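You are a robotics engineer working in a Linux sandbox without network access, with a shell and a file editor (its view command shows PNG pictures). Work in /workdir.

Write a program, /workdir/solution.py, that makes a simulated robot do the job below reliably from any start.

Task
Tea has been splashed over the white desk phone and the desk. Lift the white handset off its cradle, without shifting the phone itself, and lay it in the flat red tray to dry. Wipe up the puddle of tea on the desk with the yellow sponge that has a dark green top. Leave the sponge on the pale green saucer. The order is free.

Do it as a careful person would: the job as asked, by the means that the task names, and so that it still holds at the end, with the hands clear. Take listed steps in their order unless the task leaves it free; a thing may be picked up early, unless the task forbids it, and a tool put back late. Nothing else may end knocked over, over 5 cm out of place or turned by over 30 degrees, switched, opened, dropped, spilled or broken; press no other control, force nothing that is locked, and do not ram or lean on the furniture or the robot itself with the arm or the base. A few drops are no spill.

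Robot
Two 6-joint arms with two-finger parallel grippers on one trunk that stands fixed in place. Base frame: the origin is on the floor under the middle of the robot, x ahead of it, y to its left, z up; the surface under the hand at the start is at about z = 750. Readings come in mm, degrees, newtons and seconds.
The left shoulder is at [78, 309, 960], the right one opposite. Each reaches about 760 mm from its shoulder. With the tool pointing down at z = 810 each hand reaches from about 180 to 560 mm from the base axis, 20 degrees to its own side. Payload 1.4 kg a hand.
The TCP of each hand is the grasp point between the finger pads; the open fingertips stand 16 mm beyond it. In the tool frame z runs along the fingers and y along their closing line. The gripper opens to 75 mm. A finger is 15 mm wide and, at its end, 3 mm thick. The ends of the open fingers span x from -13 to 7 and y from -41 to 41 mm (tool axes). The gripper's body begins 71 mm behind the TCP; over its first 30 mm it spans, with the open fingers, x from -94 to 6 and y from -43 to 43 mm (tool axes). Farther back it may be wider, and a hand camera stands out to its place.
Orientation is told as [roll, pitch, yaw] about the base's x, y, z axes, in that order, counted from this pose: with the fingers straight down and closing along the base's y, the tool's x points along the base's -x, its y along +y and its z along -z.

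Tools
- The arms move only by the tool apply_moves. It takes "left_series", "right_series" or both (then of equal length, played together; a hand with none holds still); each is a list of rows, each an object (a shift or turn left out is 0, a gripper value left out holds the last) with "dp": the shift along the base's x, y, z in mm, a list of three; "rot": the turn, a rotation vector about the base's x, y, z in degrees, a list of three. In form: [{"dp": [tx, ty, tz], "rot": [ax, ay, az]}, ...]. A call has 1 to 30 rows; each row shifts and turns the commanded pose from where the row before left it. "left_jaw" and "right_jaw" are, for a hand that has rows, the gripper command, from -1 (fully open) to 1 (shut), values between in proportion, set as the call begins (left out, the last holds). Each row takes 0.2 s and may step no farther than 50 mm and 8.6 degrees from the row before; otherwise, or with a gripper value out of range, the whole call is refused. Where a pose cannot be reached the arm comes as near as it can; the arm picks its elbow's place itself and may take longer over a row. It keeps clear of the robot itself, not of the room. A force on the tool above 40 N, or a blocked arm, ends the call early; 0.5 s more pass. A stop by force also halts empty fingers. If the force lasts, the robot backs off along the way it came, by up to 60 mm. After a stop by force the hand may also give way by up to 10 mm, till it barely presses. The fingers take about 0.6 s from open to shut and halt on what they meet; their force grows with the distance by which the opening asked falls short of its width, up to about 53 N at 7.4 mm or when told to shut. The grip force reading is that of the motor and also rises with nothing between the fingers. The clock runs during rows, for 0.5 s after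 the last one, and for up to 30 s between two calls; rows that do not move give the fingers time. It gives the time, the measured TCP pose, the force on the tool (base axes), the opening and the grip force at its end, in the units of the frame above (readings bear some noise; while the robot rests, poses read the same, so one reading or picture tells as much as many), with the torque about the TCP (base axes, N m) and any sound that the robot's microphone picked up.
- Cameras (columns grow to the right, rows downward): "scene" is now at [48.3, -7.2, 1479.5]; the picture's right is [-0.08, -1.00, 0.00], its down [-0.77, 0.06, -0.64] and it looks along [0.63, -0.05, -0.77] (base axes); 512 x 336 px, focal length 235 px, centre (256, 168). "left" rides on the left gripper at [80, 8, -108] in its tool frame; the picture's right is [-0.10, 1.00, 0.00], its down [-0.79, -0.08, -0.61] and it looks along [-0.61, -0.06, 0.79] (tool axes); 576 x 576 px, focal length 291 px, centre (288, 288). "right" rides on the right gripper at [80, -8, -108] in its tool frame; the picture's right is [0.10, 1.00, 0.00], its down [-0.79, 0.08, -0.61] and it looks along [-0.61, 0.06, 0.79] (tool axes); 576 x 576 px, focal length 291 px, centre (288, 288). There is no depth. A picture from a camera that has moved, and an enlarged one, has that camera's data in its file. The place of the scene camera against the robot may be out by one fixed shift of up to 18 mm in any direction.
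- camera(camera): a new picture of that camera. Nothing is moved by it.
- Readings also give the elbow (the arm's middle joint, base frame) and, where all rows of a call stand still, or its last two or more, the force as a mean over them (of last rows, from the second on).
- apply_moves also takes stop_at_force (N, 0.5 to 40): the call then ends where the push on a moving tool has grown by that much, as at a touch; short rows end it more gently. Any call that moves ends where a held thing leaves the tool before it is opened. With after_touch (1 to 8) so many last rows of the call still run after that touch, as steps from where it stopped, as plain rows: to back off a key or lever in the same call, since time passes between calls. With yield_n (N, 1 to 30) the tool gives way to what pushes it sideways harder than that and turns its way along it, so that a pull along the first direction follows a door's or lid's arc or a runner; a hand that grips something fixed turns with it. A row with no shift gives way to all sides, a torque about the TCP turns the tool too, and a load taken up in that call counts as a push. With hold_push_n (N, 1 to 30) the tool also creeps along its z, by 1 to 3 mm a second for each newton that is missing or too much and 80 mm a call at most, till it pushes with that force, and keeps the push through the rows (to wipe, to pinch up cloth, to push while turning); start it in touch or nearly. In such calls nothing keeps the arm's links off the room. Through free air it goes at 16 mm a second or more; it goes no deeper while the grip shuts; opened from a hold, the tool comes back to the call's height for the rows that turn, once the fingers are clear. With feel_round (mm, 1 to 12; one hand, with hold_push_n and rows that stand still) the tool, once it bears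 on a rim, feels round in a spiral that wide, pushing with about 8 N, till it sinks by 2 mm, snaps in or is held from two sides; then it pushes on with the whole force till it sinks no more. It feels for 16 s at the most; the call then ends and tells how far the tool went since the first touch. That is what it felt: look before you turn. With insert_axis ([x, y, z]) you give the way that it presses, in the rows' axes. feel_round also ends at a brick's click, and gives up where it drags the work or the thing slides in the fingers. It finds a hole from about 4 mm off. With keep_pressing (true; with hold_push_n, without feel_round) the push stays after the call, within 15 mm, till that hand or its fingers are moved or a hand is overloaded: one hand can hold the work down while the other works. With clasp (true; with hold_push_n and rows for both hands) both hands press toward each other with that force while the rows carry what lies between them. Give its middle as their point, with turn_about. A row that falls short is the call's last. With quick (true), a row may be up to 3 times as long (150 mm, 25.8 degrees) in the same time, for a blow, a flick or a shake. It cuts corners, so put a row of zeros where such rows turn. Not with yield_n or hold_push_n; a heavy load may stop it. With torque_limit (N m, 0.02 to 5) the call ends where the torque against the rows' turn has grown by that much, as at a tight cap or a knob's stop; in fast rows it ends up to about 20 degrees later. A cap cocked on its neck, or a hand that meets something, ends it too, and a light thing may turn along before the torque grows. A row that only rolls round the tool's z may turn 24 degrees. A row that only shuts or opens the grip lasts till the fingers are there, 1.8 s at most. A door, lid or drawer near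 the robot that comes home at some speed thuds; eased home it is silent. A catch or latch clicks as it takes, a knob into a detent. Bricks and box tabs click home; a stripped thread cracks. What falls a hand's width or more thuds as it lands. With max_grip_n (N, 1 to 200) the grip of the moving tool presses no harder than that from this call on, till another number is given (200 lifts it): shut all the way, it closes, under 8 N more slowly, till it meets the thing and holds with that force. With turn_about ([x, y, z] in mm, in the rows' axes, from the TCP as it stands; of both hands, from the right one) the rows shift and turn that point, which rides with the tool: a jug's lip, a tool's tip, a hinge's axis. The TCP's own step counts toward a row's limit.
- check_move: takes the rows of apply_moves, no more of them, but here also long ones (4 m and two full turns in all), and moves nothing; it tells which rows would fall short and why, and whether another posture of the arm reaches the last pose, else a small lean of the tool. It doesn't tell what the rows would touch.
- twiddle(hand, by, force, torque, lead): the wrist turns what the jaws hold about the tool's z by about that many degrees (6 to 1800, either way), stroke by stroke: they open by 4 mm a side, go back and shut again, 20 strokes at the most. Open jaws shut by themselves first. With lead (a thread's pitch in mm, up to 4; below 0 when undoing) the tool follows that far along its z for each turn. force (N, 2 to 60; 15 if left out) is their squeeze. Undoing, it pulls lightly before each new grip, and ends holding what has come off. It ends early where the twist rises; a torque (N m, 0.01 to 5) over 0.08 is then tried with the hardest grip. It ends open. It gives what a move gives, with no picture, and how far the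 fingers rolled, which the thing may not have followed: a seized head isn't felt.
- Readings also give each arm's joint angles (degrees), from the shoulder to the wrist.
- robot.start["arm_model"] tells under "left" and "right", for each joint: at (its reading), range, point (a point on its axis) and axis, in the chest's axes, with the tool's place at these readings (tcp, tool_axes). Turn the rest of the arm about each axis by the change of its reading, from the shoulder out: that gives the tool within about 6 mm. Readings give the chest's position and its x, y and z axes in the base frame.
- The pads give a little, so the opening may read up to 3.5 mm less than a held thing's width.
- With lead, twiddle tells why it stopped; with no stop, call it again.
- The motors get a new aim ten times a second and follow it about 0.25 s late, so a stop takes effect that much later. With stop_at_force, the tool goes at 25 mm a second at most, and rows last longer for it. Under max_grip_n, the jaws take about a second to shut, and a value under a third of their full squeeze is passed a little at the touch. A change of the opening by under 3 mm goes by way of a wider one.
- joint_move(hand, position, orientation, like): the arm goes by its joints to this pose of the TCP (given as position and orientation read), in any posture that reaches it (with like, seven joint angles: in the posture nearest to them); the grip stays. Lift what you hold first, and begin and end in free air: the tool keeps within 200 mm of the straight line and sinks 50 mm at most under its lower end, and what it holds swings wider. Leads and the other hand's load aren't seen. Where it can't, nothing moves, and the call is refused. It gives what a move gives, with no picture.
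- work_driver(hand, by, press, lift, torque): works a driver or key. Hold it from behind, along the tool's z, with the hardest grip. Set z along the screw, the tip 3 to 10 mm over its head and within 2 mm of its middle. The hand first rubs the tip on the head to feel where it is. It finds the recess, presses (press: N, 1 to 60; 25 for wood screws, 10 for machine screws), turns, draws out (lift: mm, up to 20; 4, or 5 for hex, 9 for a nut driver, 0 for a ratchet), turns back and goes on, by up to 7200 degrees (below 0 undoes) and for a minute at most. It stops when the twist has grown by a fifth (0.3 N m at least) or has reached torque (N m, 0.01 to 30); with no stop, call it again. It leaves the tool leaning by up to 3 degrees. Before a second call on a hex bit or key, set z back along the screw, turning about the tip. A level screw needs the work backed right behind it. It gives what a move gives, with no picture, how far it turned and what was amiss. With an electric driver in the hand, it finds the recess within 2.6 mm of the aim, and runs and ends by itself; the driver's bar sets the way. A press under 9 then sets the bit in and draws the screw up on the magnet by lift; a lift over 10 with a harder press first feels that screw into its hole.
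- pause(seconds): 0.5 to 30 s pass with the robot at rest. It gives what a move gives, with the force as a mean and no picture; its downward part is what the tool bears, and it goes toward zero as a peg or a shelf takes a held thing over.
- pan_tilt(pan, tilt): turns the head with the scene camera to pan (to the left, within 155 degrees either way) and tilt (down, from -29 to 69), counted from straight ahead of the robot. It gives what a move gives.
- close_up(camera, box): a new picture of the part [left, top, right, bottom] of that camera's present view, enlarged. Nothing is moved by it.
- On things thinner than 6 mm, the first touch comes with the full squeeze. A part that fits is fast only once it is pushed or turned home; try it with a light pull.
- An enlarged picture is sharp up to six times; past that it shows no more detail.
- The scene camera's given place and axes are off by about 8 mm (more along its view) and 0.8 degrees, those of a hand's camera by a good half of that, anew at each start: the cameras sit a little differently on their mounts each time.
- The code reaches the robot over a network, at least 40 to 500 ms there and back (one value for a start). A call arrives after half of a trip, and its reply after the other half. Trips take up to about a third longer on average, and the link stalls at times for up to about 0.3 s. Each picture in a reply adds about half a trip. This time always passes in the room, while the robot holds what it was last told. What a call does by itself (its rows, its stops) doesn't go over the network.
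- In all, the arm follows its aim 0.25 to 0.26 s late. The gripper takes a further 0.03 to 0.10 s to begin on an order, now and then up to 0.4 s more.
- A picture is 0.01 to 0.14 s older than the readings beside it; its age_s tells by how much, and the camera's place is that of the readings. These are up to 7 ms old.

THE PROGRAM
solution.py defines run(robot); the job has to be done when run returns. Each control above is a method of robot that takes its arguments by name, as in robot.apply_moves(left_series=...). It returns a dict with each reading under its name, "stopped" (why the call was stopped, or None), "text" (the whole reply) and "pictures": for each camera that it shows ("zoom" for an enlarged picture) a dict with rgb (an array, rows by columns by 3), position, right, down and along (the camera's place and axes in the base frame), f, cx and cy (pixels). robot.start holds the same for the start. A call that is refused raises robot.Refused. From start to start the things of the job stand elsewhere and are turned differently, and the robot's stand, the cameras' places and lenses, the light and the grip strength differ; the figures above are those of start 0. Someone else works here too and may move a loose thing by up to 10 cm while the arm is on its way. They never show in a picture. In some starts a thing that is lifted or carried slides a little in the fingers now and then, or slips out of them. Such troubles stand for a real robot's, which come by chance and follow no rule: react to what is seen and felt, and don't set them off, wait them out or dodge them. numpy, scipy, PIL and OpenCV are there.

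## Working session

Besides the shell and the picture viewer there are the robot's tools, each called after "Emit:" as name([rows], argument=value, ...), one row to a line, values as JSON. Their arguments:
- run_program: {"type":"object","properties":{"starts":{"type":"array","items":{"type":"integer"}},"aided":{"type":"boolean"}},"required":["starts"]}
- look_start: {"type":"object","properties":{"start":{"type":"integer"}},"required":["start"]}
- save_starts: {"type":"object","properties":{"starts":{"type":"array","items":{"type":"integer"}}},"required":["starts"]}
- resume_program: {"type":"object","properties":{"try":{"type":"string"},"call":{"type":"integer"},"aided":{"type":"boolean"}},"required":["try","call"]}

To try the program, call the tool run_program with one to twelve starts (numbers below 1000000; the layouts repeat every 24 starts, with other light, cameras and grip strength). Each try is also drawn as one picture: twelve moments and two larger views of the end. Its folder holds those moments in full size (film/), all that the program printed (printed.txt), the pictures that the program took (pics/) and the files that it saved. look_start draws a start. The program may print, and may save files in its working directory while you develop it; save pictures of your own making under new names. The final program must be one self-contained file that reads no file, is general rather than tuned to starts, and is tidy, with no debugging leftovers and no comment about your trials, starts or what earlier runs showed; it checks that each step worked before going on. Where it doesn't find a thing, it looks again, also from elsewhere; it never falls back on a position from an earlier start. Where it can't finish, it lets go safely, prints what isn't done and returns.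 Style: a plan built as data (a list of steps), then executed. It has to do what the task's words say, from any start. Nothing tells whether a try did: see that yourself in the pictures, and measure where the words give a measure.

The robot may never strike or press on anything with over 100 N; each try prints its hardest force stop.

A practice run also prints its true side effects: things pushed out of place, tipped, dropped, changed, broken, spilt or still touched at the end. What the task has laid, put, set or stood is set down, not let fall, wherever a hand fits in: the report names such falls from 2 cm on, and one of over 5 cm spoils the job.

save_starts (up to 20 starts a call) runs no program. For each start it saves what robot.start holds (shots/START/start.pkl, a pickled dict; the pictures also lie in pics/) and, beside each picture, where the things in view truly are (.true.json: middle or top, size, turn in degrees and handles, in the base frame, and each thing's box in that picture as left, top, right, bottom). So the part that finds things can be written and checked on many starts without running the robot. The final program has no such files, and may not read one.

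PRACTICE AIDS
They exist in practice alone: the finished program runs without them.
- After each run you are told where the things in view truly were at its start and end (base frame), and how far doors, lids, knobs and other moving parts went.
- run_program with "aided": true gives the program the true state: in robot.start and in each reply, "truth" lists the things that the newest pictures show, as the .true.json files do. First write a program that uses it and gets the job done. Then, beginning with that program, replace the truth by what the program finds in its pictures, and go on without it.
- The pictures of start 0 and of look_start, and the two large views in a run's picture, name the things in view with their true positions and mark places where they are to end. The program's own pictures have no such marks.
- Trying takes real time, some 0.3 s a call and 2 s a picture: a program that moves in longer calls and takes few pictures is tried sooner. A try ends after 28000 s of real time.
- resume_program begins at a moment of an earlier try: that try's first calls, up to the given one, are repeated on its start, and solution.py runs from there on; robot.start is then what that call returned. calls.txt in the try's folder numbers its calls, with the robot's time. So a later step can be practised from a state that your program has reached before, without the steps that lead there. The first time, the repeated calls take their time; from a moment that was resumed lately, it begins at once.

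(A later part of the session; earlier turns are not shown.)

```bash
cd /workdir; ls dev runs; cat dev/p1_see.py
```

```text
dev:
a.png
b.png
core.py
err.py
g_005_zoom.png
g_013_left.png
g_018_left.png
geo.py
k2.py
k3.py
kin.py
m.py
p1_see.py
p2_desk.py
sheet.py
sheet0.png
sheet1.png
t1.py
t2.py
t3.py
t4.py
t5.py
tips.py

runs:
003_start0
004_start0
005_start0
006_start1
006_start12
006_start15
006_start16
006_start2
006_start3
006_start5
006_start7
"""Wipe up the tea, leave the sponge on the saucer and lay the handset in the tray.

The head camera surveys the desk; the hand cameras line up every grip and every
set-down. Neither arm reaches both the cradle and the tray, so the left hand lays
the handset on a free patch of the wiped desk and the right hand takes it on.
Lengths are in mm, angles in degrees, places in the base frame.
"""
from dataclasses import dataclass, replace

import cv2
import numpy as np
from scipy import ndimage
from scipy.optimize import least_squares
from scipy.spatial.transform import Rotation

DESK_Z = 750.0
WORK_AREA = (170.0, 740.0, -580.0, 400.0)   # x from, x to, y from, y to
UP = np.array([0.0, 0.0, 1.0])


# ---------------------------------------------------------------- geometry

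def turn(x=0.0, y=0.0, z=0.0):
    """The rotation matrix of a rotation vector."""
    return Rotation.from_rotvec([x, y, z], degrees=True).as_matrix()


def turn_between(start, end):
    """The rotation vector that takes one set of axes to another."""
    return Rotation.from_matrix(end @ start.T).as_rotvec(degrees=True)


def heading(yaw):
    return turn(z=yaw)[:, 0]


def nearest_yaw(yaw, wanted):
    """Of a line's two directions, the one nearer to the wanted one."""
    return wanted + (yaw - wanted + 90.0) % 180.0 - 90.0


def rounded_box(length, width, radius, bottom, top, shift=0.0, bevel=0.0):
    """Points whose convex hull is a box with rounded corners and bevelled edges."""
    angles = np.radians(np.arange(7.5, 360.0, 15.0))
    rim = np.c_[np.cos(angles), np.sin(angles)]
    corners = np.sign(rim) * [length / 2 - radius, width / 2 - radius] + [shift, 0.0]
    levels = {(bottom, bevel), (bottom + bevel, 0.0), (top - bevel, 0.0), (top, bevel)}
    return np.vstack([np.c_[corners + (radius - inset) * rim, np.full(len(rim), z)]
                      for z, inset in sorted(levels)])


def box_distance(points, size, radius=0.0):
    """Signed distance of plane points from a rounded rectangle about the origin."""
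    beyond = np.abs(points[..., :2]) - np.asarray(size) / 2 + radius
    return (np.linalg.norm(np.maximum(beyond, 0), axis=-1)
            + np.minimum(beyond.max(axis=-1), 0) - radius)


@dataclass(frozen=True)
class Spot:
    """Where a thing stands: the middle of its foot and the direction of its length."""
    place: np.ndarray
    yaw: float

    def to_base(self, local):
        return self.place + np.asarray(local, float) @ turn(z=self.yaw).T

    def to_local(self, points):
        return (np.asarray(points, float) - self.place) @ turn(z=self.yaw)


@dataclass(frozen=True)
class Thing:
    """What a thing looks like: a colour, a footprint and the solids of that colour."""
    name: str
    colour: str
    size: tuple
    radius: float
    level: float
    solids: tuple


SPONGE = Thing("sponge", "green", (94.0, 64.0), 8.0, 29.0, (rounded_box(93, 63, 8, 26, 30),))
SAUCER = Thing("saucer", "mint", (100.0, 100.0), 50.0, 12.0, (rounded_box(100, 100, 50, 11, 12),))
TRAY = Thing("tray", "red", (220.0, 120.0), 2.0, 8.0, (rounded_box(220, 120, 2, 1, 12),))
HANDSET = Thing("handset", "white", (164.0, 46.0), 8.0, 22.0,
                (rounded_box(142, 36, 7, 18, 36, bevel=4),
                 rounded_box(42, 46, 9, 0, 24, shift=61, bevel=5),
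                 rounded_box(42, 46, 9, 0, 24, shift=-61, bevel=5)))

# The phone is told by its keypad. Its sloping face has x up the slope and y to the left.
FACE_SLOPE = 13.0
KEYPAD_HEIGHT = 40.0
KEYS = np.array([[19.4 * row, 21.0 * column, 0.0]
                 for row in (-1.5, -0.5, 0.5, 1.5) for column in (-1, 0, 1)])
KEY_SIZE = (14.5, 16.5)
DISPLAY_MIDDLE, DISPLAY_SIZE = (82.0, 0.0), (28.0, 80.0)
CRADLE = np.array([36.0, 94.5, 14.0])       # the handset's middle, from the keypad's
PHONE_MIDDLE, PHONE_SIZE = (34.0, 30.5, 0.0), (188.0, 184.0)


def face_frame(phone):
    """The keypad's middle and the axes of the phone's face."""
    return phone.place + KEYPAD_HEIGHT * UP, turn(z=phone.yaw) @ turn(y=-FACE_SLOPE)


# ---------------------------------------------------------------- pictures

@dataclass(frozen=True)
class View:
    """A picture with its camera. `pivot` is the TCP if the camera rides on a hand."""
    rgb: np.ndarray
    place: np.ndarray
    axes: np.ndarray
    focal: float
    centre: np.ndarray
    pivot: np.ndarray = None

    @staticmethod
    def of(picture, shift=(0.0, 0.0, 0.0), pivot=None):
        axes = np.column_stack([picture["right"], picture["down"], picture["along"]])
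        return View(np.asarray(picture["rgb"], np.float32), np.add(picture["position"], shift), axes,
                    picture["f"], np.array([picture["cx"], picture["cy"]]) - 0.5, pivot)

    def project(self, points):
        seen = (np.asarray(points, float) - self.place) @ self.axes
        return self.centre + self.focal * seen[..., :2] / np.maximum(seen[..., 2:], 1.0)

    def sample(self, image, points):
        """The image's values at a grid of points in space; zero outside the picture."""
        pixels = np.clip(self.project(points), -9, 9999).astype(np.float32)
        return cv2.remap(image.astype(np.float32), pixels[..., 0], pixels[..., 1], cv2.INTER_LINEAR)

    def corrected(self, tilt_x, tilt_y, rise):
        """The view if the hand is truly tilted and raised by this much from its reading."""
        if self.pivot is None:
            return self
        tilt = turn(tilt_x, tilt_y)
        return replace(self, axes=tilt @ self.axes,
                       place=self.pivot + tilt @ (self.place - self.pivot) + rise * UP)


def level_grid(area, z, step):
    """Points on a level plane, indexed by x and then y."""
    x, y = np.meshgrid(np.arange(area[0], area[1], step), np.arange(area[2], area[3], step),
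                       indexing="ij")
    return np.dstack([x, y, np.full_like(x, z)])


def area_round(place, reach):
    return (place[0] - reach, place[0] + reach, place[1] - reach, place[1] + reach)


def balanced(view):
    """The picture's channels, scaled so that the desk's wood has a standard colour."""
    rgb = cv2.GaussianBlur(view.rgb, (0, 0), 0.8) + 1.0
    red, green, blue = np.moveaxis(rgb, 2, 0)
    wood = ((blue < 0.85 * np.minimum(red, green)) & (blue > 0.35 * green)
            & (red < 1.4 * green) & (green < 1.2 * red) & (green > 60))
    if view.pivot is not None:
        wood[int(0.65 * len(wood)):] = False
    if wood.sum() > 500:
        rgb = rgb * np.array([200.0, 175.0, 115.0]) / np.median(rgb[wood], axis=0)
    return np.moveaxis(rgb, 2, 0)


def widened(mask, pixels):
    return cv2.dilate(mask.astype(np.uint8), np.ones((2 * pixels + 1,) * 2, np.uint8)) > 0


def colour_masks(view):
    """The pixels of each thing's colour, and those that the black grippers hide."""
    red, green, blue = balanced(view)
    greenish = (green > 1.16 * red) & (green > 1.1 * blue)
    sponge = ndimage.binary_opening(greenish & (green > 1.6 * red) & (green > 20), iterations=2)
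    black = (np.maximum(red, green) < 75) & (red < 1.5 * green) & (blue > 0.7 * red) & ~greenish
    hidden = widened(ndimage.binary_opening(black, iterations=3), 4)
    if view.pivot is not None:
        hidden[int(0.67 * len(hidden)):] = True
    pale = (blue > 0.8 * red) & (green > 95) & (green < 1.45 * red)
    return {"green": greenish & widened(sponge, 4),
            "red": (red > 1.65 * green) & (blue > 0.6 * green) & (red > 40),
            "mint": pale & (green > 1.0 * red) & (green > 0.9 * blue),
            "white": pale,
            "hidden": hidden}


def fit_spot(view, guess, misses, scales):
    """Fit a thing's spot, and a hand's own error, so that `misses` (pixels) vanish.

    The spot comes back as the arm must read to be there, with the misses left."""
    def all_misses(values):
        spot = Spot(np.array([values[0], values[1], guess.place[2]]), values[2])
        return misses(view.corrected(*values[3:]), spot)

    def residuals(values, scale):
        miss = all_misses(values)
        softened = np.sign(miss) * scale * np.sqrt(np.log1p((miss / scale) ** 2))
        priors = np.r_[(values[2] - guess.yaw) / 30.0, values[3:] / [3.0, 3.0, 4.0]]
        return np.r_[softened * min(1.0, np.sqrt(40.0 / len(miss))), priors]

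    values = np.array([guess.place[0], guess.place[1], guess.yaw, 0.0, 0.0, 0.0])
    for scale in scales:
        values = least_squares(residuals, values, args=(scale,), max_nfev=25, xtol=1e-5).x
    place = np.array([values[0], values[1], guess.place[2] - values[5]])
    return Spot(place, values[2]), all_misses(values)


def silhouette_distance(view, thing, spot, pixels):
    """Signed distance of pixels from the outline that the thing has at this spot."""
    distances = []
    for solid in thing.solids:
        corners = view.project(spot.to_base(solid))
        hull = corners[cv2.convexHull(corners.astype(np.float32), returnPoints=False)[:, 0]]
        sides = np.roll(hull, -1, axis=0) - hull
        normals = sides[:, ::-1] * [1, -1] / (np.linalg.norm(sides, axis=1, keepdims=True) + 1e-9)
        distances.append((pixels @ normals.T - (hull * normals).sum(axis=1)).max(axis=1))
    return np.min(distances, axis=0)


def match_footprint(evidence, grid, thing):
    """The spot and score at which the footprint best covers +1 and is ringed by -1."""
    step = grid[1, 0, 0] - grid[0, 0, 0]
    half = step * np.ceil((np.hypot(*thing.size) / 2 + 24) / step)
    offsets = level_grid((-half, half + 1, -half, half + 1), 0.0, step)
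    best = (-np.inf, None, None)
    for yaw in np.arange(0.0, 180.0, 180.0 if thing is SAUCER else 7.5):
        distance = box_distance(offsets @ turn(z=yaw), thing.size, thing.radius)
        inside, ring = distance < 0, (distance > 6) & (distance < 24)
        kernel = (inside / inside.sum() - ring / ring.sum()) / 2
        score = cv2.filter2D(evidence, -1, kernel.astype(np.float32), borderType=cv2.BORDER_CONSTANT)
        cell = np.unravel_index(score.argmax(), score.shape)
        if score[cell] > best[0]:
            best = (score[cell], grid[cell], yaw)
    return Spot(best[1] - thing.level * UP, best[2]), best[0]


def find_thing(view, thing, area=WORK_AREA, foot=DESK_Z):
    """The spot of a thing that stands at height `foot` in the area, or None."""
    masks = colour_masks(view)
    mask, hidden = masks[thing.colour], masks["hidden"]
    if thing is SAUCER:
        hidden = hidden | widened(masks["green"], 4)
    if thing is TRAY:
        hidden = hidden | widened(masks["white"], 3)
    grid = level_grid(area, foot + thing.level, 4.0)
    guess, score = match_footprint(view.sample(np.where(hidden, 0, 2.0 * mask - 1), grid), grid, thing)
    if score < 0.4:
        return None

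    contours, _ = cv2.findContours(mask.astype(np.uint8), cv2.RETR_EXTERNAL, cv2.CHAIN_APPROX_NONE)
    outline = np.vstack([c[:, 0] for c in contours])
    inner = ((outline > 2) & (outline < np.array(mask.shape[::-1]) - 3)).all(axis=1)
    outline = outline[inner & ~hidden[outline[:, 1], outline[:, 0]]]
    per_mm = view.focal / ((guess.place - view.place) @ view.axes[:, 2])
    outline = outline[np.abs(silhouette_distance(view, thing, guess, outline)) < 18 * per_mm]
    if len(outline) < 40:
        return None
    outline = outline[::len(outline) // 300 + 1]
    spot, misses = fit_spot(view, guess, lambda v, s: silhouette_distance(v, thing, s, outline) + 0.5,
                            scales=(4 * per_mm, 1.5))
    return spot if np.mean(np.abs(misses) < 1.5 + 1.5 * per_mm) > 0.5 else None


def key_pattern(view, phone, area):
    """The phone's face, seen square on at 1 mm a pixel: how dark each point is for its white."""
    origin, axes = face_frame(phone)
    grid = level_grid(area, 0.0, 1.0)
    face = view.sample(view.rgb.min(axis=2), origin + grid @ axes.T)
    face = cv2.morphologyEx(cv2.GaussianBlur(face, (0, 0), 0.6), cv2.MORPH_OPEN, np.ones((3, 3)))
    white = cv2.morphologyEx(face, cv2.MORPH_CLOSE, np.ones((21, 21)))
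    return grid, np.clip((white - face) / (white + 20.0), 0.0, 0.3)


def key_template(area):
    grid = level_grid(area, 0.0, 1.0)[..., :2]
    keys = np.min([box_distance(grid - key[:2], KEY_SIZE) for key in KEYS], axis=0) < 0
    return cv2.GaussianBlur(keys.astype(np.float32), (0, 0), 1.0)


def match_keypad(view, around, reach, yaws):
    """The phone's spot and score where the keypad's pattern fits best near a place."""
    template = key_template((-55, 56, -47, 48))
    best = (-1.0, None)
    for yaw in yaws:
        phone = Spot(around, yaw)
        grid, dark = key_pattern(view, phone, (-reach - 55, reach + 56, -reach - 47, reach + 48))
        scores = cv2.matchTemplate(dark + 1e-3 * (np.indices(dark.shape).sum(axis=0) % 2).astype(np.float32),
                                   template, cv2.TM_CCOEFF_NORMED)
        row, column = np.unravel_index(scores.argmax(), scores.shape)
        if scores[row, column] > best[0]:
            origin, axes = face_frame(phone)
            ray = origin + axes @ grid[row + 55, column + 47] - view.place
            keypad = view.place + ray * (origin[2] - view.place[2]) / ray[2]
            best = (scores[row, column], Spot(keypad - KEYPAD_HEIGHT * UP, yaw))
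    return best[1], best[0]


def fit_keys(view, phone):
    """Refine the phone's spot from the middles of the single keys; None if too few show."""
    origin, axes = face_frame(phone)
    grid, dark = key_pattern(view, phone, (-55, 56, -47, 48))
    single = (box_distance(level_grid((-10, 11, -11, 12), 0.0, 1.0), KEY_SIZE) < 0).astype(np.float32)
    scores = cv2.matchTemplate(np.pad(dark, ((10, 10), (11, 11))), cv2.GaussianBlur(single, (0, 0), 1.0),
                               cv2.TM_CCOEFF_NORMED)
    keys, pixels = [], []
    for key in KEYS:
        near = np.abs(grid - key).max(axis=2) < 6
        peak = scores[near].max()
        if peak > 0.4:
            weights = np.maximum(scores[near] - 0.8 * peak, 0)
            keys.append(key)
            pixels.append(view.project(origin + axes @ np.average(grid[near], axis=0, weights=weights)))
    if len(keys) < 9:
        return None

    def misses(seen, spot):
        middle, face = face_frame(spot)
        return 2.0 * (seen.project(middle + np.array(keys) @ face.T) - pixels).ravel()

    return fit_spot(view, phone, misses, scales=(8.0, 2.0))[0]


def display_darkness(view, phone):
    origin, axes = face_frame(phone)
    grid = level_grid((50, 114, -52, 53), 0.0, 2.0)
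    face = view.sample(view.rgb.min(axis=2), origin + grid @ axes.T)
    distance = box_distance(grid[..., :2] - DISPLAY_MIDDLE, DISPLAY_SIZE)
    return np.percentile(face[distance > 5], 25) - face[distance < 0].mean()


def find_phone(view, near=None):
    """The phone's spot (under its keypad, facing up the slope), or None."""
    if near is None:
        grid = level_grid(WORK_AREA, DESK_Z + KEYPAD_HEIGHT, 2.0)
        white = view.sample(colour_masks(view)["white"], grid)
        face = view.sample(view.rgb.min(axis=2), grid)
        around = cv2.morphologyEx(face, cv2.MORPH_CLOSE, np.ones((11, 11)))
        speckled = cv2.blur(np.clip(1 - face / (around + 1), 0, 0.25), (33, 33)) * cv2.blur(white, (45, 45)) ** 3
        middle = grid[np.unravel_index(speckled.argmax(), speckled.shape)] - KEYPAD_HEIGHT * UP
        phone, _ = match_keypad(view, middle, 90, np.arange(-180.0, 180.0, 6.0))
        flipped = Spot(phone.place, phone.yaw + 180.0)
        near = max(phone, flipped, key=lambda spot: display_darkness(view, spot))
        near = Spot(near.place, (near.yaw + 180.0) % 360.0 - 180.0)
    foot = np.r_[near.place[:2], DESK_Z]
    phone, _ = match_keypad(view, foot, 120, near.yaw + np.arange(-24.0, 25.0, 4.0))
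    phone, score = match_keypad(view, phone.place, 12, phone.yaw + np.arange(-4.0, 5.0, 2.0))
    return fit_keys(view, phone) if score > 0.5 else None


def find_fingertip(view, guess, outward):
    """The pixel of an open finger's tip, dark against the desk; None if it is unclear."""
    zoom, (x, y) = 4, np.round(guess).astype(int)
    window = cv2.resize(view.rgb[y - 30:y + 60, x - 40:x + 40].max(axis=2), None, fx=zoom, fy=zoom,
                        interpolation=cv2.INTER_CUBIC)
    seed = (85 * zoom, (40 + 20 * outward) * zoom)
    dark, bright = window[seed], np.median(window[:18 * zoom])
    labels, _ = ndimage.label(window < dark + 0.4 * (bright - dark))
    if bright < 1.8 * dark or not labels[seed]:
        return None
    rows, columns = np.nonzero(labels == labels[seed])
    tip = columns[rows < rows.min() + 4 * zoom]
    if rows.min() == 0 or np.ptp(tip) > 11 * zoom:
        return None
    return np.array([x - 40, y - 30]) + (np.array([tip.mean(), rows.min()]) + 0.5) / zoom - 0.5


def camera_shift(view, fingertips):
    """How far a hand camera truly sits from its given place, judged by the fingertips."""
    pixels = [find_fingertip(view, guess, outward)
              for guess, outward in zip(view.project(fingertips), (-1, 1))]
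    if any(pixel is None for pixel in pixels):
        return None
    fit = least_squares(lambda shift: (view.project(fingertips - shift) - pixels).ravel(), np.zeros(3))
    return fit.x if np.abs(fit.fun).max() < 2.0 and np.linalg.norm(fit.x) < 20.0 else None
```

```bash
cd /workdir; cat dev/p2_desk.py; cat dev/t5.py; cat dev/t1.py; cat dev/kin.py; cat dev/core.py; cat dev/m.py dev/sheet.py
```

```text
def wetness(view, area):
    """How much darker and browner than the wood along its grain each desk point is.

    Gives the grid, that measure, and where the desk is bare."""
    grid = level_grid((area[0], area[1], area[2] - 120, area[3] + 120), DESK_Z, 2.0)
    red, green, blue = balanced(view)
    masks = colour_masks(view)
    covered = masks["hidden"] | widened(masks["green"] | masks["red"], 3) | (green < 70)
    bare = view.sample(~covered, grid) > 0.99
    changes = []
    for channel in (red, blue):
        light = np.log(view.sample(channel, grid) + 5.0)
        rows = [np.median(row[ok]) if ok.any() else 0.0 for row, ok in zip(light, bare)]
        light = np.where(bare, light, np.array(rows)[:, None])
        grain = np.array([ndimage.median_filter(row, 131, mode="reflect") for row in light])
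        changes.append(grain - light)
    wet = np.minimum(changes[1], 2.2 * (changes[1] - changes[0]))
    inner = np.s_[:, 60:-60]
    return grid[inner], np.clip(wet, 0.0, 0.5)[inner], bare[inner]


def wet_patches(view, area):
    """Each sharp-edged wet patch on the bare desk, as an array of its points."""
    grid, wet, bare = wetness(view, area)
    labels, count = ndimage.label(ndimage.binary_opening(wet > 0.17, np.ones((2, 2))))
    patches = []
    for label in range(1, count + 1):
        patch = ndimage.binary_fill_holes(labels == label)
        rim = widened(patch, 3) & ~widened(patch, 1)
        edge = patch & widened(~patch, 2)
        if bare[rim].mean() > 0.85 and np.median(wet[edge]) - np.median(wet[rim]) > 0.14:
            patches.append(grid[patch])
    return patches


def find_puddle(view):
    """The points of the largest wet patch, or None."""
    patches = [patch for patch in wet_patches(view, WORK_AREA) if len(patch) > 150]
    return max(patches, key=len, default=None)


def puddle_shift(view, puddle):
    """How far from its supposed points this view shows the puddle; None if it is unclear."""
    low, high = puddle.min(axis=0) - 12, puddle.max(axis=0) + 13
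    shape = np.histogram2d(puddle[:, 0], puddle[:, 1],
                           [np.arange(low[k] - 1, high[k], 2.0) for k in (0, 1)])[0]
    _, wet, _ = wetness(view, (low[0] - 40, high[0] + 40, low[1] - 40, high[1] + 40))
    scores = cv2.matchTemplate(np.minimum(wet, 0.3).astype(np.float32), shape.astype(np.float32),
                               cv2.TM_CCOEFF_NORMED)
    cell = np.unravel_index(scores.argmax(), scores.shape)
    return np.r_[2.0 * np.array(cell) - 40, 0.0] if scores[cell] > 0.65 else None
import sys; sys.path.insert(0,'dev')
from t1 import *
from core import load
exec(open('dev/p2_desk.py').read())
def desc(P): return [(len(p),p.mean(0)[:2]) for p in P]
for d in sorted(glob.glob('runs/006_*')):
    T,log=pickle.load(open(d+'/log.pkl','rb')); tr=truth(T); L={n:(p,r) for n,p,r in log}
    t=time.time(); v=View.of(L['all'][0]); P=wet_patches(v,WORK_AREA); print(d,desc([p for p in P if len(p)>40]),round(time.time()-t,1)); pu=find_puddle(v)
    print('    ',desc(wet_patches(View.of(L['puddle'][0]),area_round(pu.mean(0),90))),'true ~',tr['phone'][0][:2]+[-155,-77],end=' ')
    for n,h in(('lcal','left'),('sponge1','right')):
        p=L[n][0]; print(puddle_shift(View.of(p,pivot=cpose(p,h)[0]),pu),end=' ')
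    print()
print(desc(wet_patches(View.of(load('runs/005_start0/pics/037_zoom.png')),area_round([395,70],80))))
for i in range(24):
    s=pickle.load(open(f'shots/{i}/start.pkl','rb')); P=wet_patches(View.of(s['pictures']['scene']),WORK_AREA); print(i,desc([p for p in P if len(p)>150]),end='; ')
import sys,pickle,glob,time; sys.path.insert(0,'dev')
from p1_see import *
np.set_printoptions(precision=1,suppress=True,linewidth=170)
TIPS=np.array([[4.5,-39.3,16],[4.5,39.3,16]])
R0=np.diag([-1.,1,-1])
def pose(r,h): return np.array(r[h+'_position']), Rotation.from_euler('xyz',r[h+'_orientation'],degrees=True).as_matrix()@R0
def _mount(h):
    Ms=[];ts=[]
    for i in range(24):
        s=pickle.load(open(f'/workdir/shots/{i}/start.pkl','rb')); p=s['pictures'][h]; pos,R=pose(s,h)
        Ms.append(R.T@np.c_[p['right'],p['down'],p['along']]); ts.append(R.T@(p['position']-pos))
    return Rotation.from_matrix(Ms).mean().as_matrix(),np.mean(ts,0)
MOUNT={h:_mount(h) for h in('left','right')}
def cpose(p,h):
    R=np.c_[p['right'],p['down'],p['along']]@MOUNT[h][0].T; return np.array(p['position'])-R@MOUNT[h][1],R
def truth(T):
    S=T['sponge']; co=np.array(S['corners']); e=co[1]-co[0]; e2=co[2]-co[1]; e=e if np.hypot(*e[:2])>np.hypot(*e2[:2]) else e2
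    H=np.array(T['cordless phone handset']['centre'])
    return {'sponge':(S['centre'],np.degrees(np.arctan2(e[1],e[0]))),'saucer':(T['saucer']['centre'],0),'tray':(T['void card tray']['centre'],90),'phone':(H+[-23.7,-97.2,0],3)}
def err(s,t):
    if s is None: return 'NONE'
    return str(np.r_[s.place-np.r_[t[0][:2],750],(s.yaw-t[1]+90)%180-90])
if __name__=='__main__':
  for d in sorted(glob.glob('runs/006_*')):
    T,log=pickle.load(open(d+'/log.pkl','rb')); tr=truth(T); L={n:(p,r) for n,p,r in log}
    v=View.of(L['all'][0]); t=time.time()
    S={th.name:find_thing(v,th) for th in(SPONGE,SAUCER,TRAY)}; S['phone']=find_phone(v)
    print(d,'scene',*[k+err(S[k],tr[k]) for k in S],round(S['phone'].yaw) if S['phone'] else '',round(time.time()-t,1))
    sh={}
    for h,ns in(('left',('lcal','phone1','phone2')),('right',('sponge1','sponge2','saucer'))):
        p=dict(L[ns[0]][0]); p['rgb']=np.max([L[n][0]['rgb'] for n in ns]+[cv2.imread(d+f'/pics/000_{h}.png')[:,:,::-1]],0); pos,R=cpose(p,h); s=camera_shift(View.of(p,pivot=pos),pos+TIPS@R.T)
        sh[h]=[R.T@s]
    out=[]
    for n,h,k in (('phone1','left','phone'),('phone2','left','phone'),('sponge1','right','sponge'),('sponge2','right','sponge'),('saucer','right','saucer'),('tray','right','tray')):
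        p,r=L[n]; pos,R=cpose(p,h); v=View.of(p,R@np.median(sh[h],0),pos)
        s=find_phone(v,S['phone']) if k=='phone' else find_thing(v,{'sponge':SPONGE,'saucer':SAUCER,'tray':TRAY}[k],area_round(tr[k][0],200))
        out.append(n+err(s,tr[k]))
    print('   ',*out)
import numpy as np,pickle
from scipy.spatial.transform import Rotation as Rot
from scipy.optimize import least_squares
R0=np.diag([-1.,1,-1])
def rv(v): return Rot.from_rotvec(np.radians(v)).as_matrix()
class Arm:
    def __init__(s,start,side):
        m=start['arm_model'][side]; s.at=np.array(m['at']); s.rng=np.array(m['range']); s.pt=np.array(m['point']); s.ax=np.array(m['axis'])
        s.tcp=np.array(m['tcp']); s.R=np.array(m['tool_axes']).T; s.chest=np.array(start['chest position'])
        s.idx=[0,1,3,4,5,6]
    def fk(s,q):
        p=s.tcp.copy();R=s.R.copy()
        for k in range(5,-1,-1):
            j=s.idx[k]; M=rv(s.ax[j]/np.linalg.norm(s.ax[j])*(q[k]-s.at[j])); p=s.pt[j]+M@(p-s.pt[j]); R=M@R
        return p+s.chest,R
    def ik(s,p,R,q0=None):
        lo,hi=s.rng[s.idx].T
        def f(q):
            a,B=s.fk(q); return np.r_[a-p,3*np.degrees(Rot.from_matrix(B@R.T).as_rotvec())]
        q0=s.at[s.idx] if q0 is None else q0
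        r=least_squares(f,q0,bounds=(lo,hi))
        return r.x,np.linalg.norm(r.fun)
def tool(yaw,lean=0,roll=0):
    return rv([0,0,yaw])@rv([roll,0,0])@rv([0,-lean,0])@R0
if __name__=='__main__':
    np.set_printoptions(precision=0,suppress=True)
    s=pickle.load(open('shots/0/start.pkl','rb'))
    L,Rr=Arm(s,'left'),Arm(s,'right')
    print('left at handset')
    for y in (175,275):
        for lean in (0,13,25,35,45):
            for z in (811,880):
                q,e=L.ik(np.array([569,y,z]),tool(3,lean)); print(y,lean,z,q,round(e))
    print('left at tray')
    for y in (-170,-70):
        for lean in (35,45,60):
            q,e=L.ik(np.array([585,y+30,780]),tool(-78,lean)); print(y,lean,q,round(e))
    print('right at tray')
    for y in (-170,-70):
        for yaw in (90,80,-90):
          for lean in (0,15,30,45):
            out=[]
            for roll in (0,10,20):
                q,e=Rr.ik(np.array([595,y,778]),tool(yaw,lean,-roll*np.sign(yaw)*-1)); out.append((q,round(e)))
            print(y,yaw,lean,*out)
import cv2, json, numpy as np
from scipy.optimize import least_squares
from scipy.spatial.transform import Rotation
def turn(v): return Rotation.from_rotvec(np.radians(v)).as_matrix()
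def load(f):
    p=json.load(open(f[:-4]+'.json')); p['rgb']=cv2.imread(f)[:,:,::-1].copy(); return p
class View:
    def __init__(s,p):
        s.rgb=p['rgb']; s.pos=np.array(p['position'],float); s.A=np.c_[p['right'],p['down'],p['along']]; s.f=p['f']; s.c=np.array([p['cx'],p['cy']])-.5
    def project(s,P):
        d=(np.asarray(P)-s.pos)@s.A; return s.c+s.f*d[...,:2]/d[...,2:]
import sys,cv2,numpy as np,glob,os
# usage: m.py out cols size files...
out,cols,size=sys.argv[1],int(sys.argv[2]),int(sys.argv[3])
ims=[]
for f in sys.argv[4:]:
    im=cv2.imread(f); k=size/im.shape[1]; im=cv2.resize(im,None,fx=k,fy=k,interpolation=cv2.INTER_AREA if k<1 else cv2.INTER_CUBIC)
    p=f.split('/'); lab=(p[1].split('_',1)[-1]+' ' if len(p)>2 else '')+p[-1][:-4]
    cv2.putText(im,lab,(3,14),0,0.45,(0,0,255),1); ims.append(im)
H=max(i.shape[0] for i in ims)
ims=[cv2.copyMakeBorder(i,0,H-i.shape[0],0,size-i.shape[1],0) for i in ims]
while len(ims)%cols: ims.append(np.zeros_like(ims[0]))
cv2.imwrite(out,np.vstack([np.hstack(ims[i:i+cols]) for i in range(0,len(ims),cols)]))
import pickle,numpy as np,cv2,json,sys
def sheet(ims,cols):
    h,w=ims[0].shape[:2]
    while len(ims)%cols: ims.append(np.zeros_like(ims[0]))
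    return np.vstack([np.hstack(ims[i:i+cols]) for i in range(0,len(ims),cols)])
if __name__=='__main__':
  for b in range(2):
    ims=[]
    for i in range(b*12,b*12+12):
        s=pickle.load(open(f'shots/{i}/start.pkl','rb'))
        im=s['pictures']['scene']['rgb'][:,:,::-1].copy()
        cv2.putText(im,str(i),(5,20),0,0.7,(0,0,255),2)
        ims.append(im)
        T={}
        for c in('scene','left','right'):
            for t in json.load(open(f'shots/{i}/pics/000_{c}.true.json'))['things']: T[t['name']]=t
        print(i,s['left_position'],s['right_position'],s['head pan, tilt'],s['chest position'])
        for n,t in T.items():
            if 'key' in n or 'lid' in n or 'bed' in n: continue
            print('    ',n,t.get('centre'),t.get('size'),t.get('yaw'),t.get('tilt'),t.get('foot_top_z'),t.get('corners',''),t.get('top_z',''))
    cv2.imwrite(f'dev/sheet{b}.png',sheet(ims,3))
```

```bash
cd /workdir; cat solution.py; cat shots/0/pics/*scene*.true.json | head -100; ls shots/0 shots/0/pics
```

```text
import numpy as np, cv2, time
from scipy.spatial.transform import Rotation as Rot
R0=np.diag([-1.,1,-1])
def rv(v): return Rot.from_rotvec(np.radians(v)).as_matrix()
def tool(yaw,lean=0,roll=0): return rv([0,0,yaw])@rv([roll,0,0])@rv([0,-lean,0])@R0
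def pose(r,h): return np.array(r[h+'_position']), Rot.from_euler('xyz',r[h+'_orientation'],degrees=True).as_matrix()@R0
def run(robot):
    st={'r':robot.start}
    cmd={h:pose(robot.start,h) for h in('left','right')}
    def go(h,p,R,step=35,**kw):
        p0,Ra=cmd[h]; d=np.array(p,float)-p0; w=np.degrees(Rot.from_matrix(R@Ra.T).as_rotvec())
        n=int(max(1,np.ceil(np.linalg.norm(d)/step),np.ceil(np.linalg.norm(w)/7)))
        t=time.time()
        r=robot.apply_moves(**{h+'_series':[{'dp':list(d/n),'rot':list(w/n)}]*n},**kw)
        cmd[h]=(np.array(p,float),R); st['r']=r
        a,B=pose(r,h)
        if r['stopped']: print(h,np.round(p),'err',np.round(a-p,1),np.round(np.degrees(Rot.from_matrix(B@R.T).as_rotvec()),1),r['stopped'],r[h+'_contact_force'],r[h+'_finger_gap'],r[h+'_finger_force'])
        return r
    import pickle
    log=[]
    def shot(name,r,cam): 
        p=dict(r['pictures'][cam]); log.append((name,p,{k:v for k,v in r.items() if k not in('pictures','text')}))
    T={t['name']:t for t in robot.start['truth']}
    lp=cmd['left'][0]
    go('left',[lp[0]-20,lp[1],1000],tool(0,5))
    go('right',[230,-420,1010],tool(-20,0))
    go('left',[230,420,1010],tool(20,0))
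    r=robot.pan_tilt(pan=-6,tilt=58)
    r=robot.camera(camera='scene'); shot('scene',r,'scene'); p=r['pictures']['scene']
    T.update({t['name']:t for t in r['truth']})
    A=np.c_[p['right'],p['down'],p['along']]
    def box(x0,x1,y0,y1):
        P=np.array([[x,y,z] for x in(x0,x1) for y in(y0,y1) for z in(750,800)]); d=(P-p['position'])@A; u=np.array([p['cx'],p['cy']])+p['f']*d[:,:2]/d[:,2:]
        return [int(v) for v in np.r_[u.min(0),u.max(0)]]
    shot('all',robot.close_up(camera='scene',box=box(190,720,-540,360)),'zoom')
    shot('puddle',robot.close_up(camera='scene',box=box(250,520,-130,230)),'zoom')
    H=np.array(T['cordless phone handset']['centre'])
    go('left',[330,H[1],950],tool(3,10)); shot('lcal',robot.camera(camera='left'),'left')
    go('left',H+[-30,0,110],tool(3,22)); shot('phone1',robot.camera(camera='left'),'left')
    go('left',H+[-10,0,55],tool(3,25)); shot('phone2',robot.camera(camera='left'),'left')
    go('left',[330,H[1],950],tool(3,10)); go('left',[230,420,1010],tool(20,0))
    S=np.array(T['sponge']['centre']); co=np.array(T['sponge']['corners']); e=co[1]-co[0]; e2=co[2]-co[1]; e=e if np.hypot(*e[:2])>np.hypot(*e2[:2]) else e2
    rad=lambda S:np.degrees(np.arctan2(S[1]+300,S[0]-60)); yaw=rad(S)+(np.degrees(np.arctan2(e[1],e[0]))-rad(S)+90)%180-90
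    go('right',S+[0,0,130],tool(yaw,25)); shot('sponge1',robot.camera(camera='right'),'right')
    go('right',S+[0,0,48],tool(yaw,28)); shot('sponge2',robot.camera(camera='right'),'right')
    go('right',S+[0,0,100],tool(yaw,28)); 
    C=np.array(T['saucer']['centre']); go('right',C+[0,0,110],tool(rad(C),28)); shot('saucer',robot.camera(camera='right'),'right')
    C=np.array(T['void card tray']['centre']); go('right',C+[-10,0,110],tool(85,28,-12)); shot('tray',robot.camera(camera='right'),'right')
    pickle.dump((T,log),open('log.pkl','wb'))
{"time_s": 0.0, "things": [{"name": "cordless phone handset", "centre": [569.0, 225.0, 811.0], "size": [46.0, 164.0, 36.0], "yaw": -87.0, "tilt": 13, "foot_top_z": [775.0, 847.0], "box": [167, 155, 182, 199]}, {"name": "void card tray bed", "top": [600.0, -120.0, 754.0], "size": [208.0, 108.0], "yaw": -90.0}, {"name": "sponge", "centre": [474.0, -108.0, 766.0], "corners": [[518.0, -77.0, 779.0], [462.0, -55.0, 753.0], [430.0, -139.0, 753.0], [486.0, -161.0, 753.0]], "top_z": 782.0, "box": [256, 187, 286, 212]}, {"name": "saucer", "centre": [477.0, -310.0, 756.0], "size": [100.0, 100.0, 12.0], "yaw": 61.0, "tilt": 0, "foot_top_z": [750.0, 762.0], "box": [312, 189, 341, 207]}, {"name": "white printer scanner lid", "centre": [570.0, 558.0, 921.0], "handles": [[409.0, 592.0, 924.0]], "moves": "turns", "axis": [1.0, 0.03, 0.0], "pivot": [573.0, 434.0, 922.0], "now": -0.0, "shut_open": [0.0, 80.0], "box": [2, 124, 111, 208]}, {"name": "white printer", "centre": [568.0, 578.0, 841.0], "size": [310.0, 300.0, 183.0], "yaw": -178.0, "tilt": 0, "foot_top_z": [750.0, 933.0], "box": [0, 131, 130, 236]}, {"name": "void card tray", "centre": [600.0, -120.0, 756.0], "size": [220.0, 120.0, 12.0], "yaw": -90.0, "tilt": 0, "foot_top_z": [750.0, 762.0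], "box": [240, 160, 287, 188]}, {"name": "desk phone hash key", "centre": [518.0, 105.0, 784.0], "handles": [[518.0, 105.0, 786.0]], "moves": "slides", "axis": [0.22, -0.01, -0.98], "now": -0.0, "shut_open": [0.0, 2.0]}, {"name": "desk phone nine key", "centre": [537.0, 106.0, 788.0], "handles": [[537.0, 106.0, 791.0]], "moves": "slides", "axis": [0.22, -0.01, -0.98], "now": -0.0, "shut_open": [0.0, 2.0]}, {"name": "desk phone zero key", "centre": [517.0, 126.0, 783.0], "handles": [[517.0, 126.0, 786.0]], "moves": "slides", "axis": [0.22, -0.01, -0.98], "now": -0.0, "shut_open": [0.0, 2.0]}, {"name": "desk phone six key", "centre": [556.0, 107.0, 792.0], "handles": [[555.0, 108.0, 795.0]], "moves": "slides", "axis": [0.22, -0.01, -0.98], "now": -0.0, "shut_open": [0.0, 2.0]}, {"name": "desk phone eight key", "centre": [536.0, 127.0, 788.0], "handles": [[535.0, 127.0, 790.0]], "moves": "slides", "axis": [0.22, -0.01, -0.98], "now": -0.0, "shut_open": [0.0, 2.0]}, {"name": "desk phone star key", "centre": [516.0, 147.0, 783.0], "handles": [[515.0, 147.0, 785.0]], "moves": "slides", "axis": [0.22, -0.01, -0.98], "now": -0.0, "shut_open": [0.0, 2.0]}, {"name": "desk phone three key", "centre": [575.0, 109.0, 797.0], "handles": [[574.0, 109.0, 799.0]], "moves": "slides", "axis": [0.22, -0.01, -0.98], "now": -0.0, "shut_open": [0.0, 2.0]}, {"name": "desk phone five key", "centre": [555.0, 128.0, 792.0], "handles": [[554.0, 128.0, 794.0]], "moves": "slides", "axis": [0.22, -0.01, -0.98], "now": -0.0, "shut_open": [0.0, 2.0]}, {"name": "desk phone seven key", "centre": [535.0, 148.0, 787.0], "handles": [[534.0, 148.0, 790.0]], "moves": "slides", "axis": [0.22, -0.01, -0.98], "now": -0.0, "shut_open": [0.0, 2.0]}]}shots/0:
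pics
start.pkl

shots/0/pics:
000_left.json
000_left.png
000_left.true.json
000_right.json
000_right.png
000_right.true.json
000_scene.json
000_scene.png
000_scene.true.json
```

```bash
cd /workdir; ls runs/006_start1/pics | grep png; python3 dev/m.py dev/a.png 2 760 runs/006_start1/pics/*_zoom.png runs/006_start12/pics/*_zoom.png
```

```text
000_left.png
000_right.png
000_scene.png
006_scene.png
007_zoom.png
008_zoom.png
010_left.png
013_left.png
015_left.png
020_right.png
023_right.png
027_right.png
029_right.png
```

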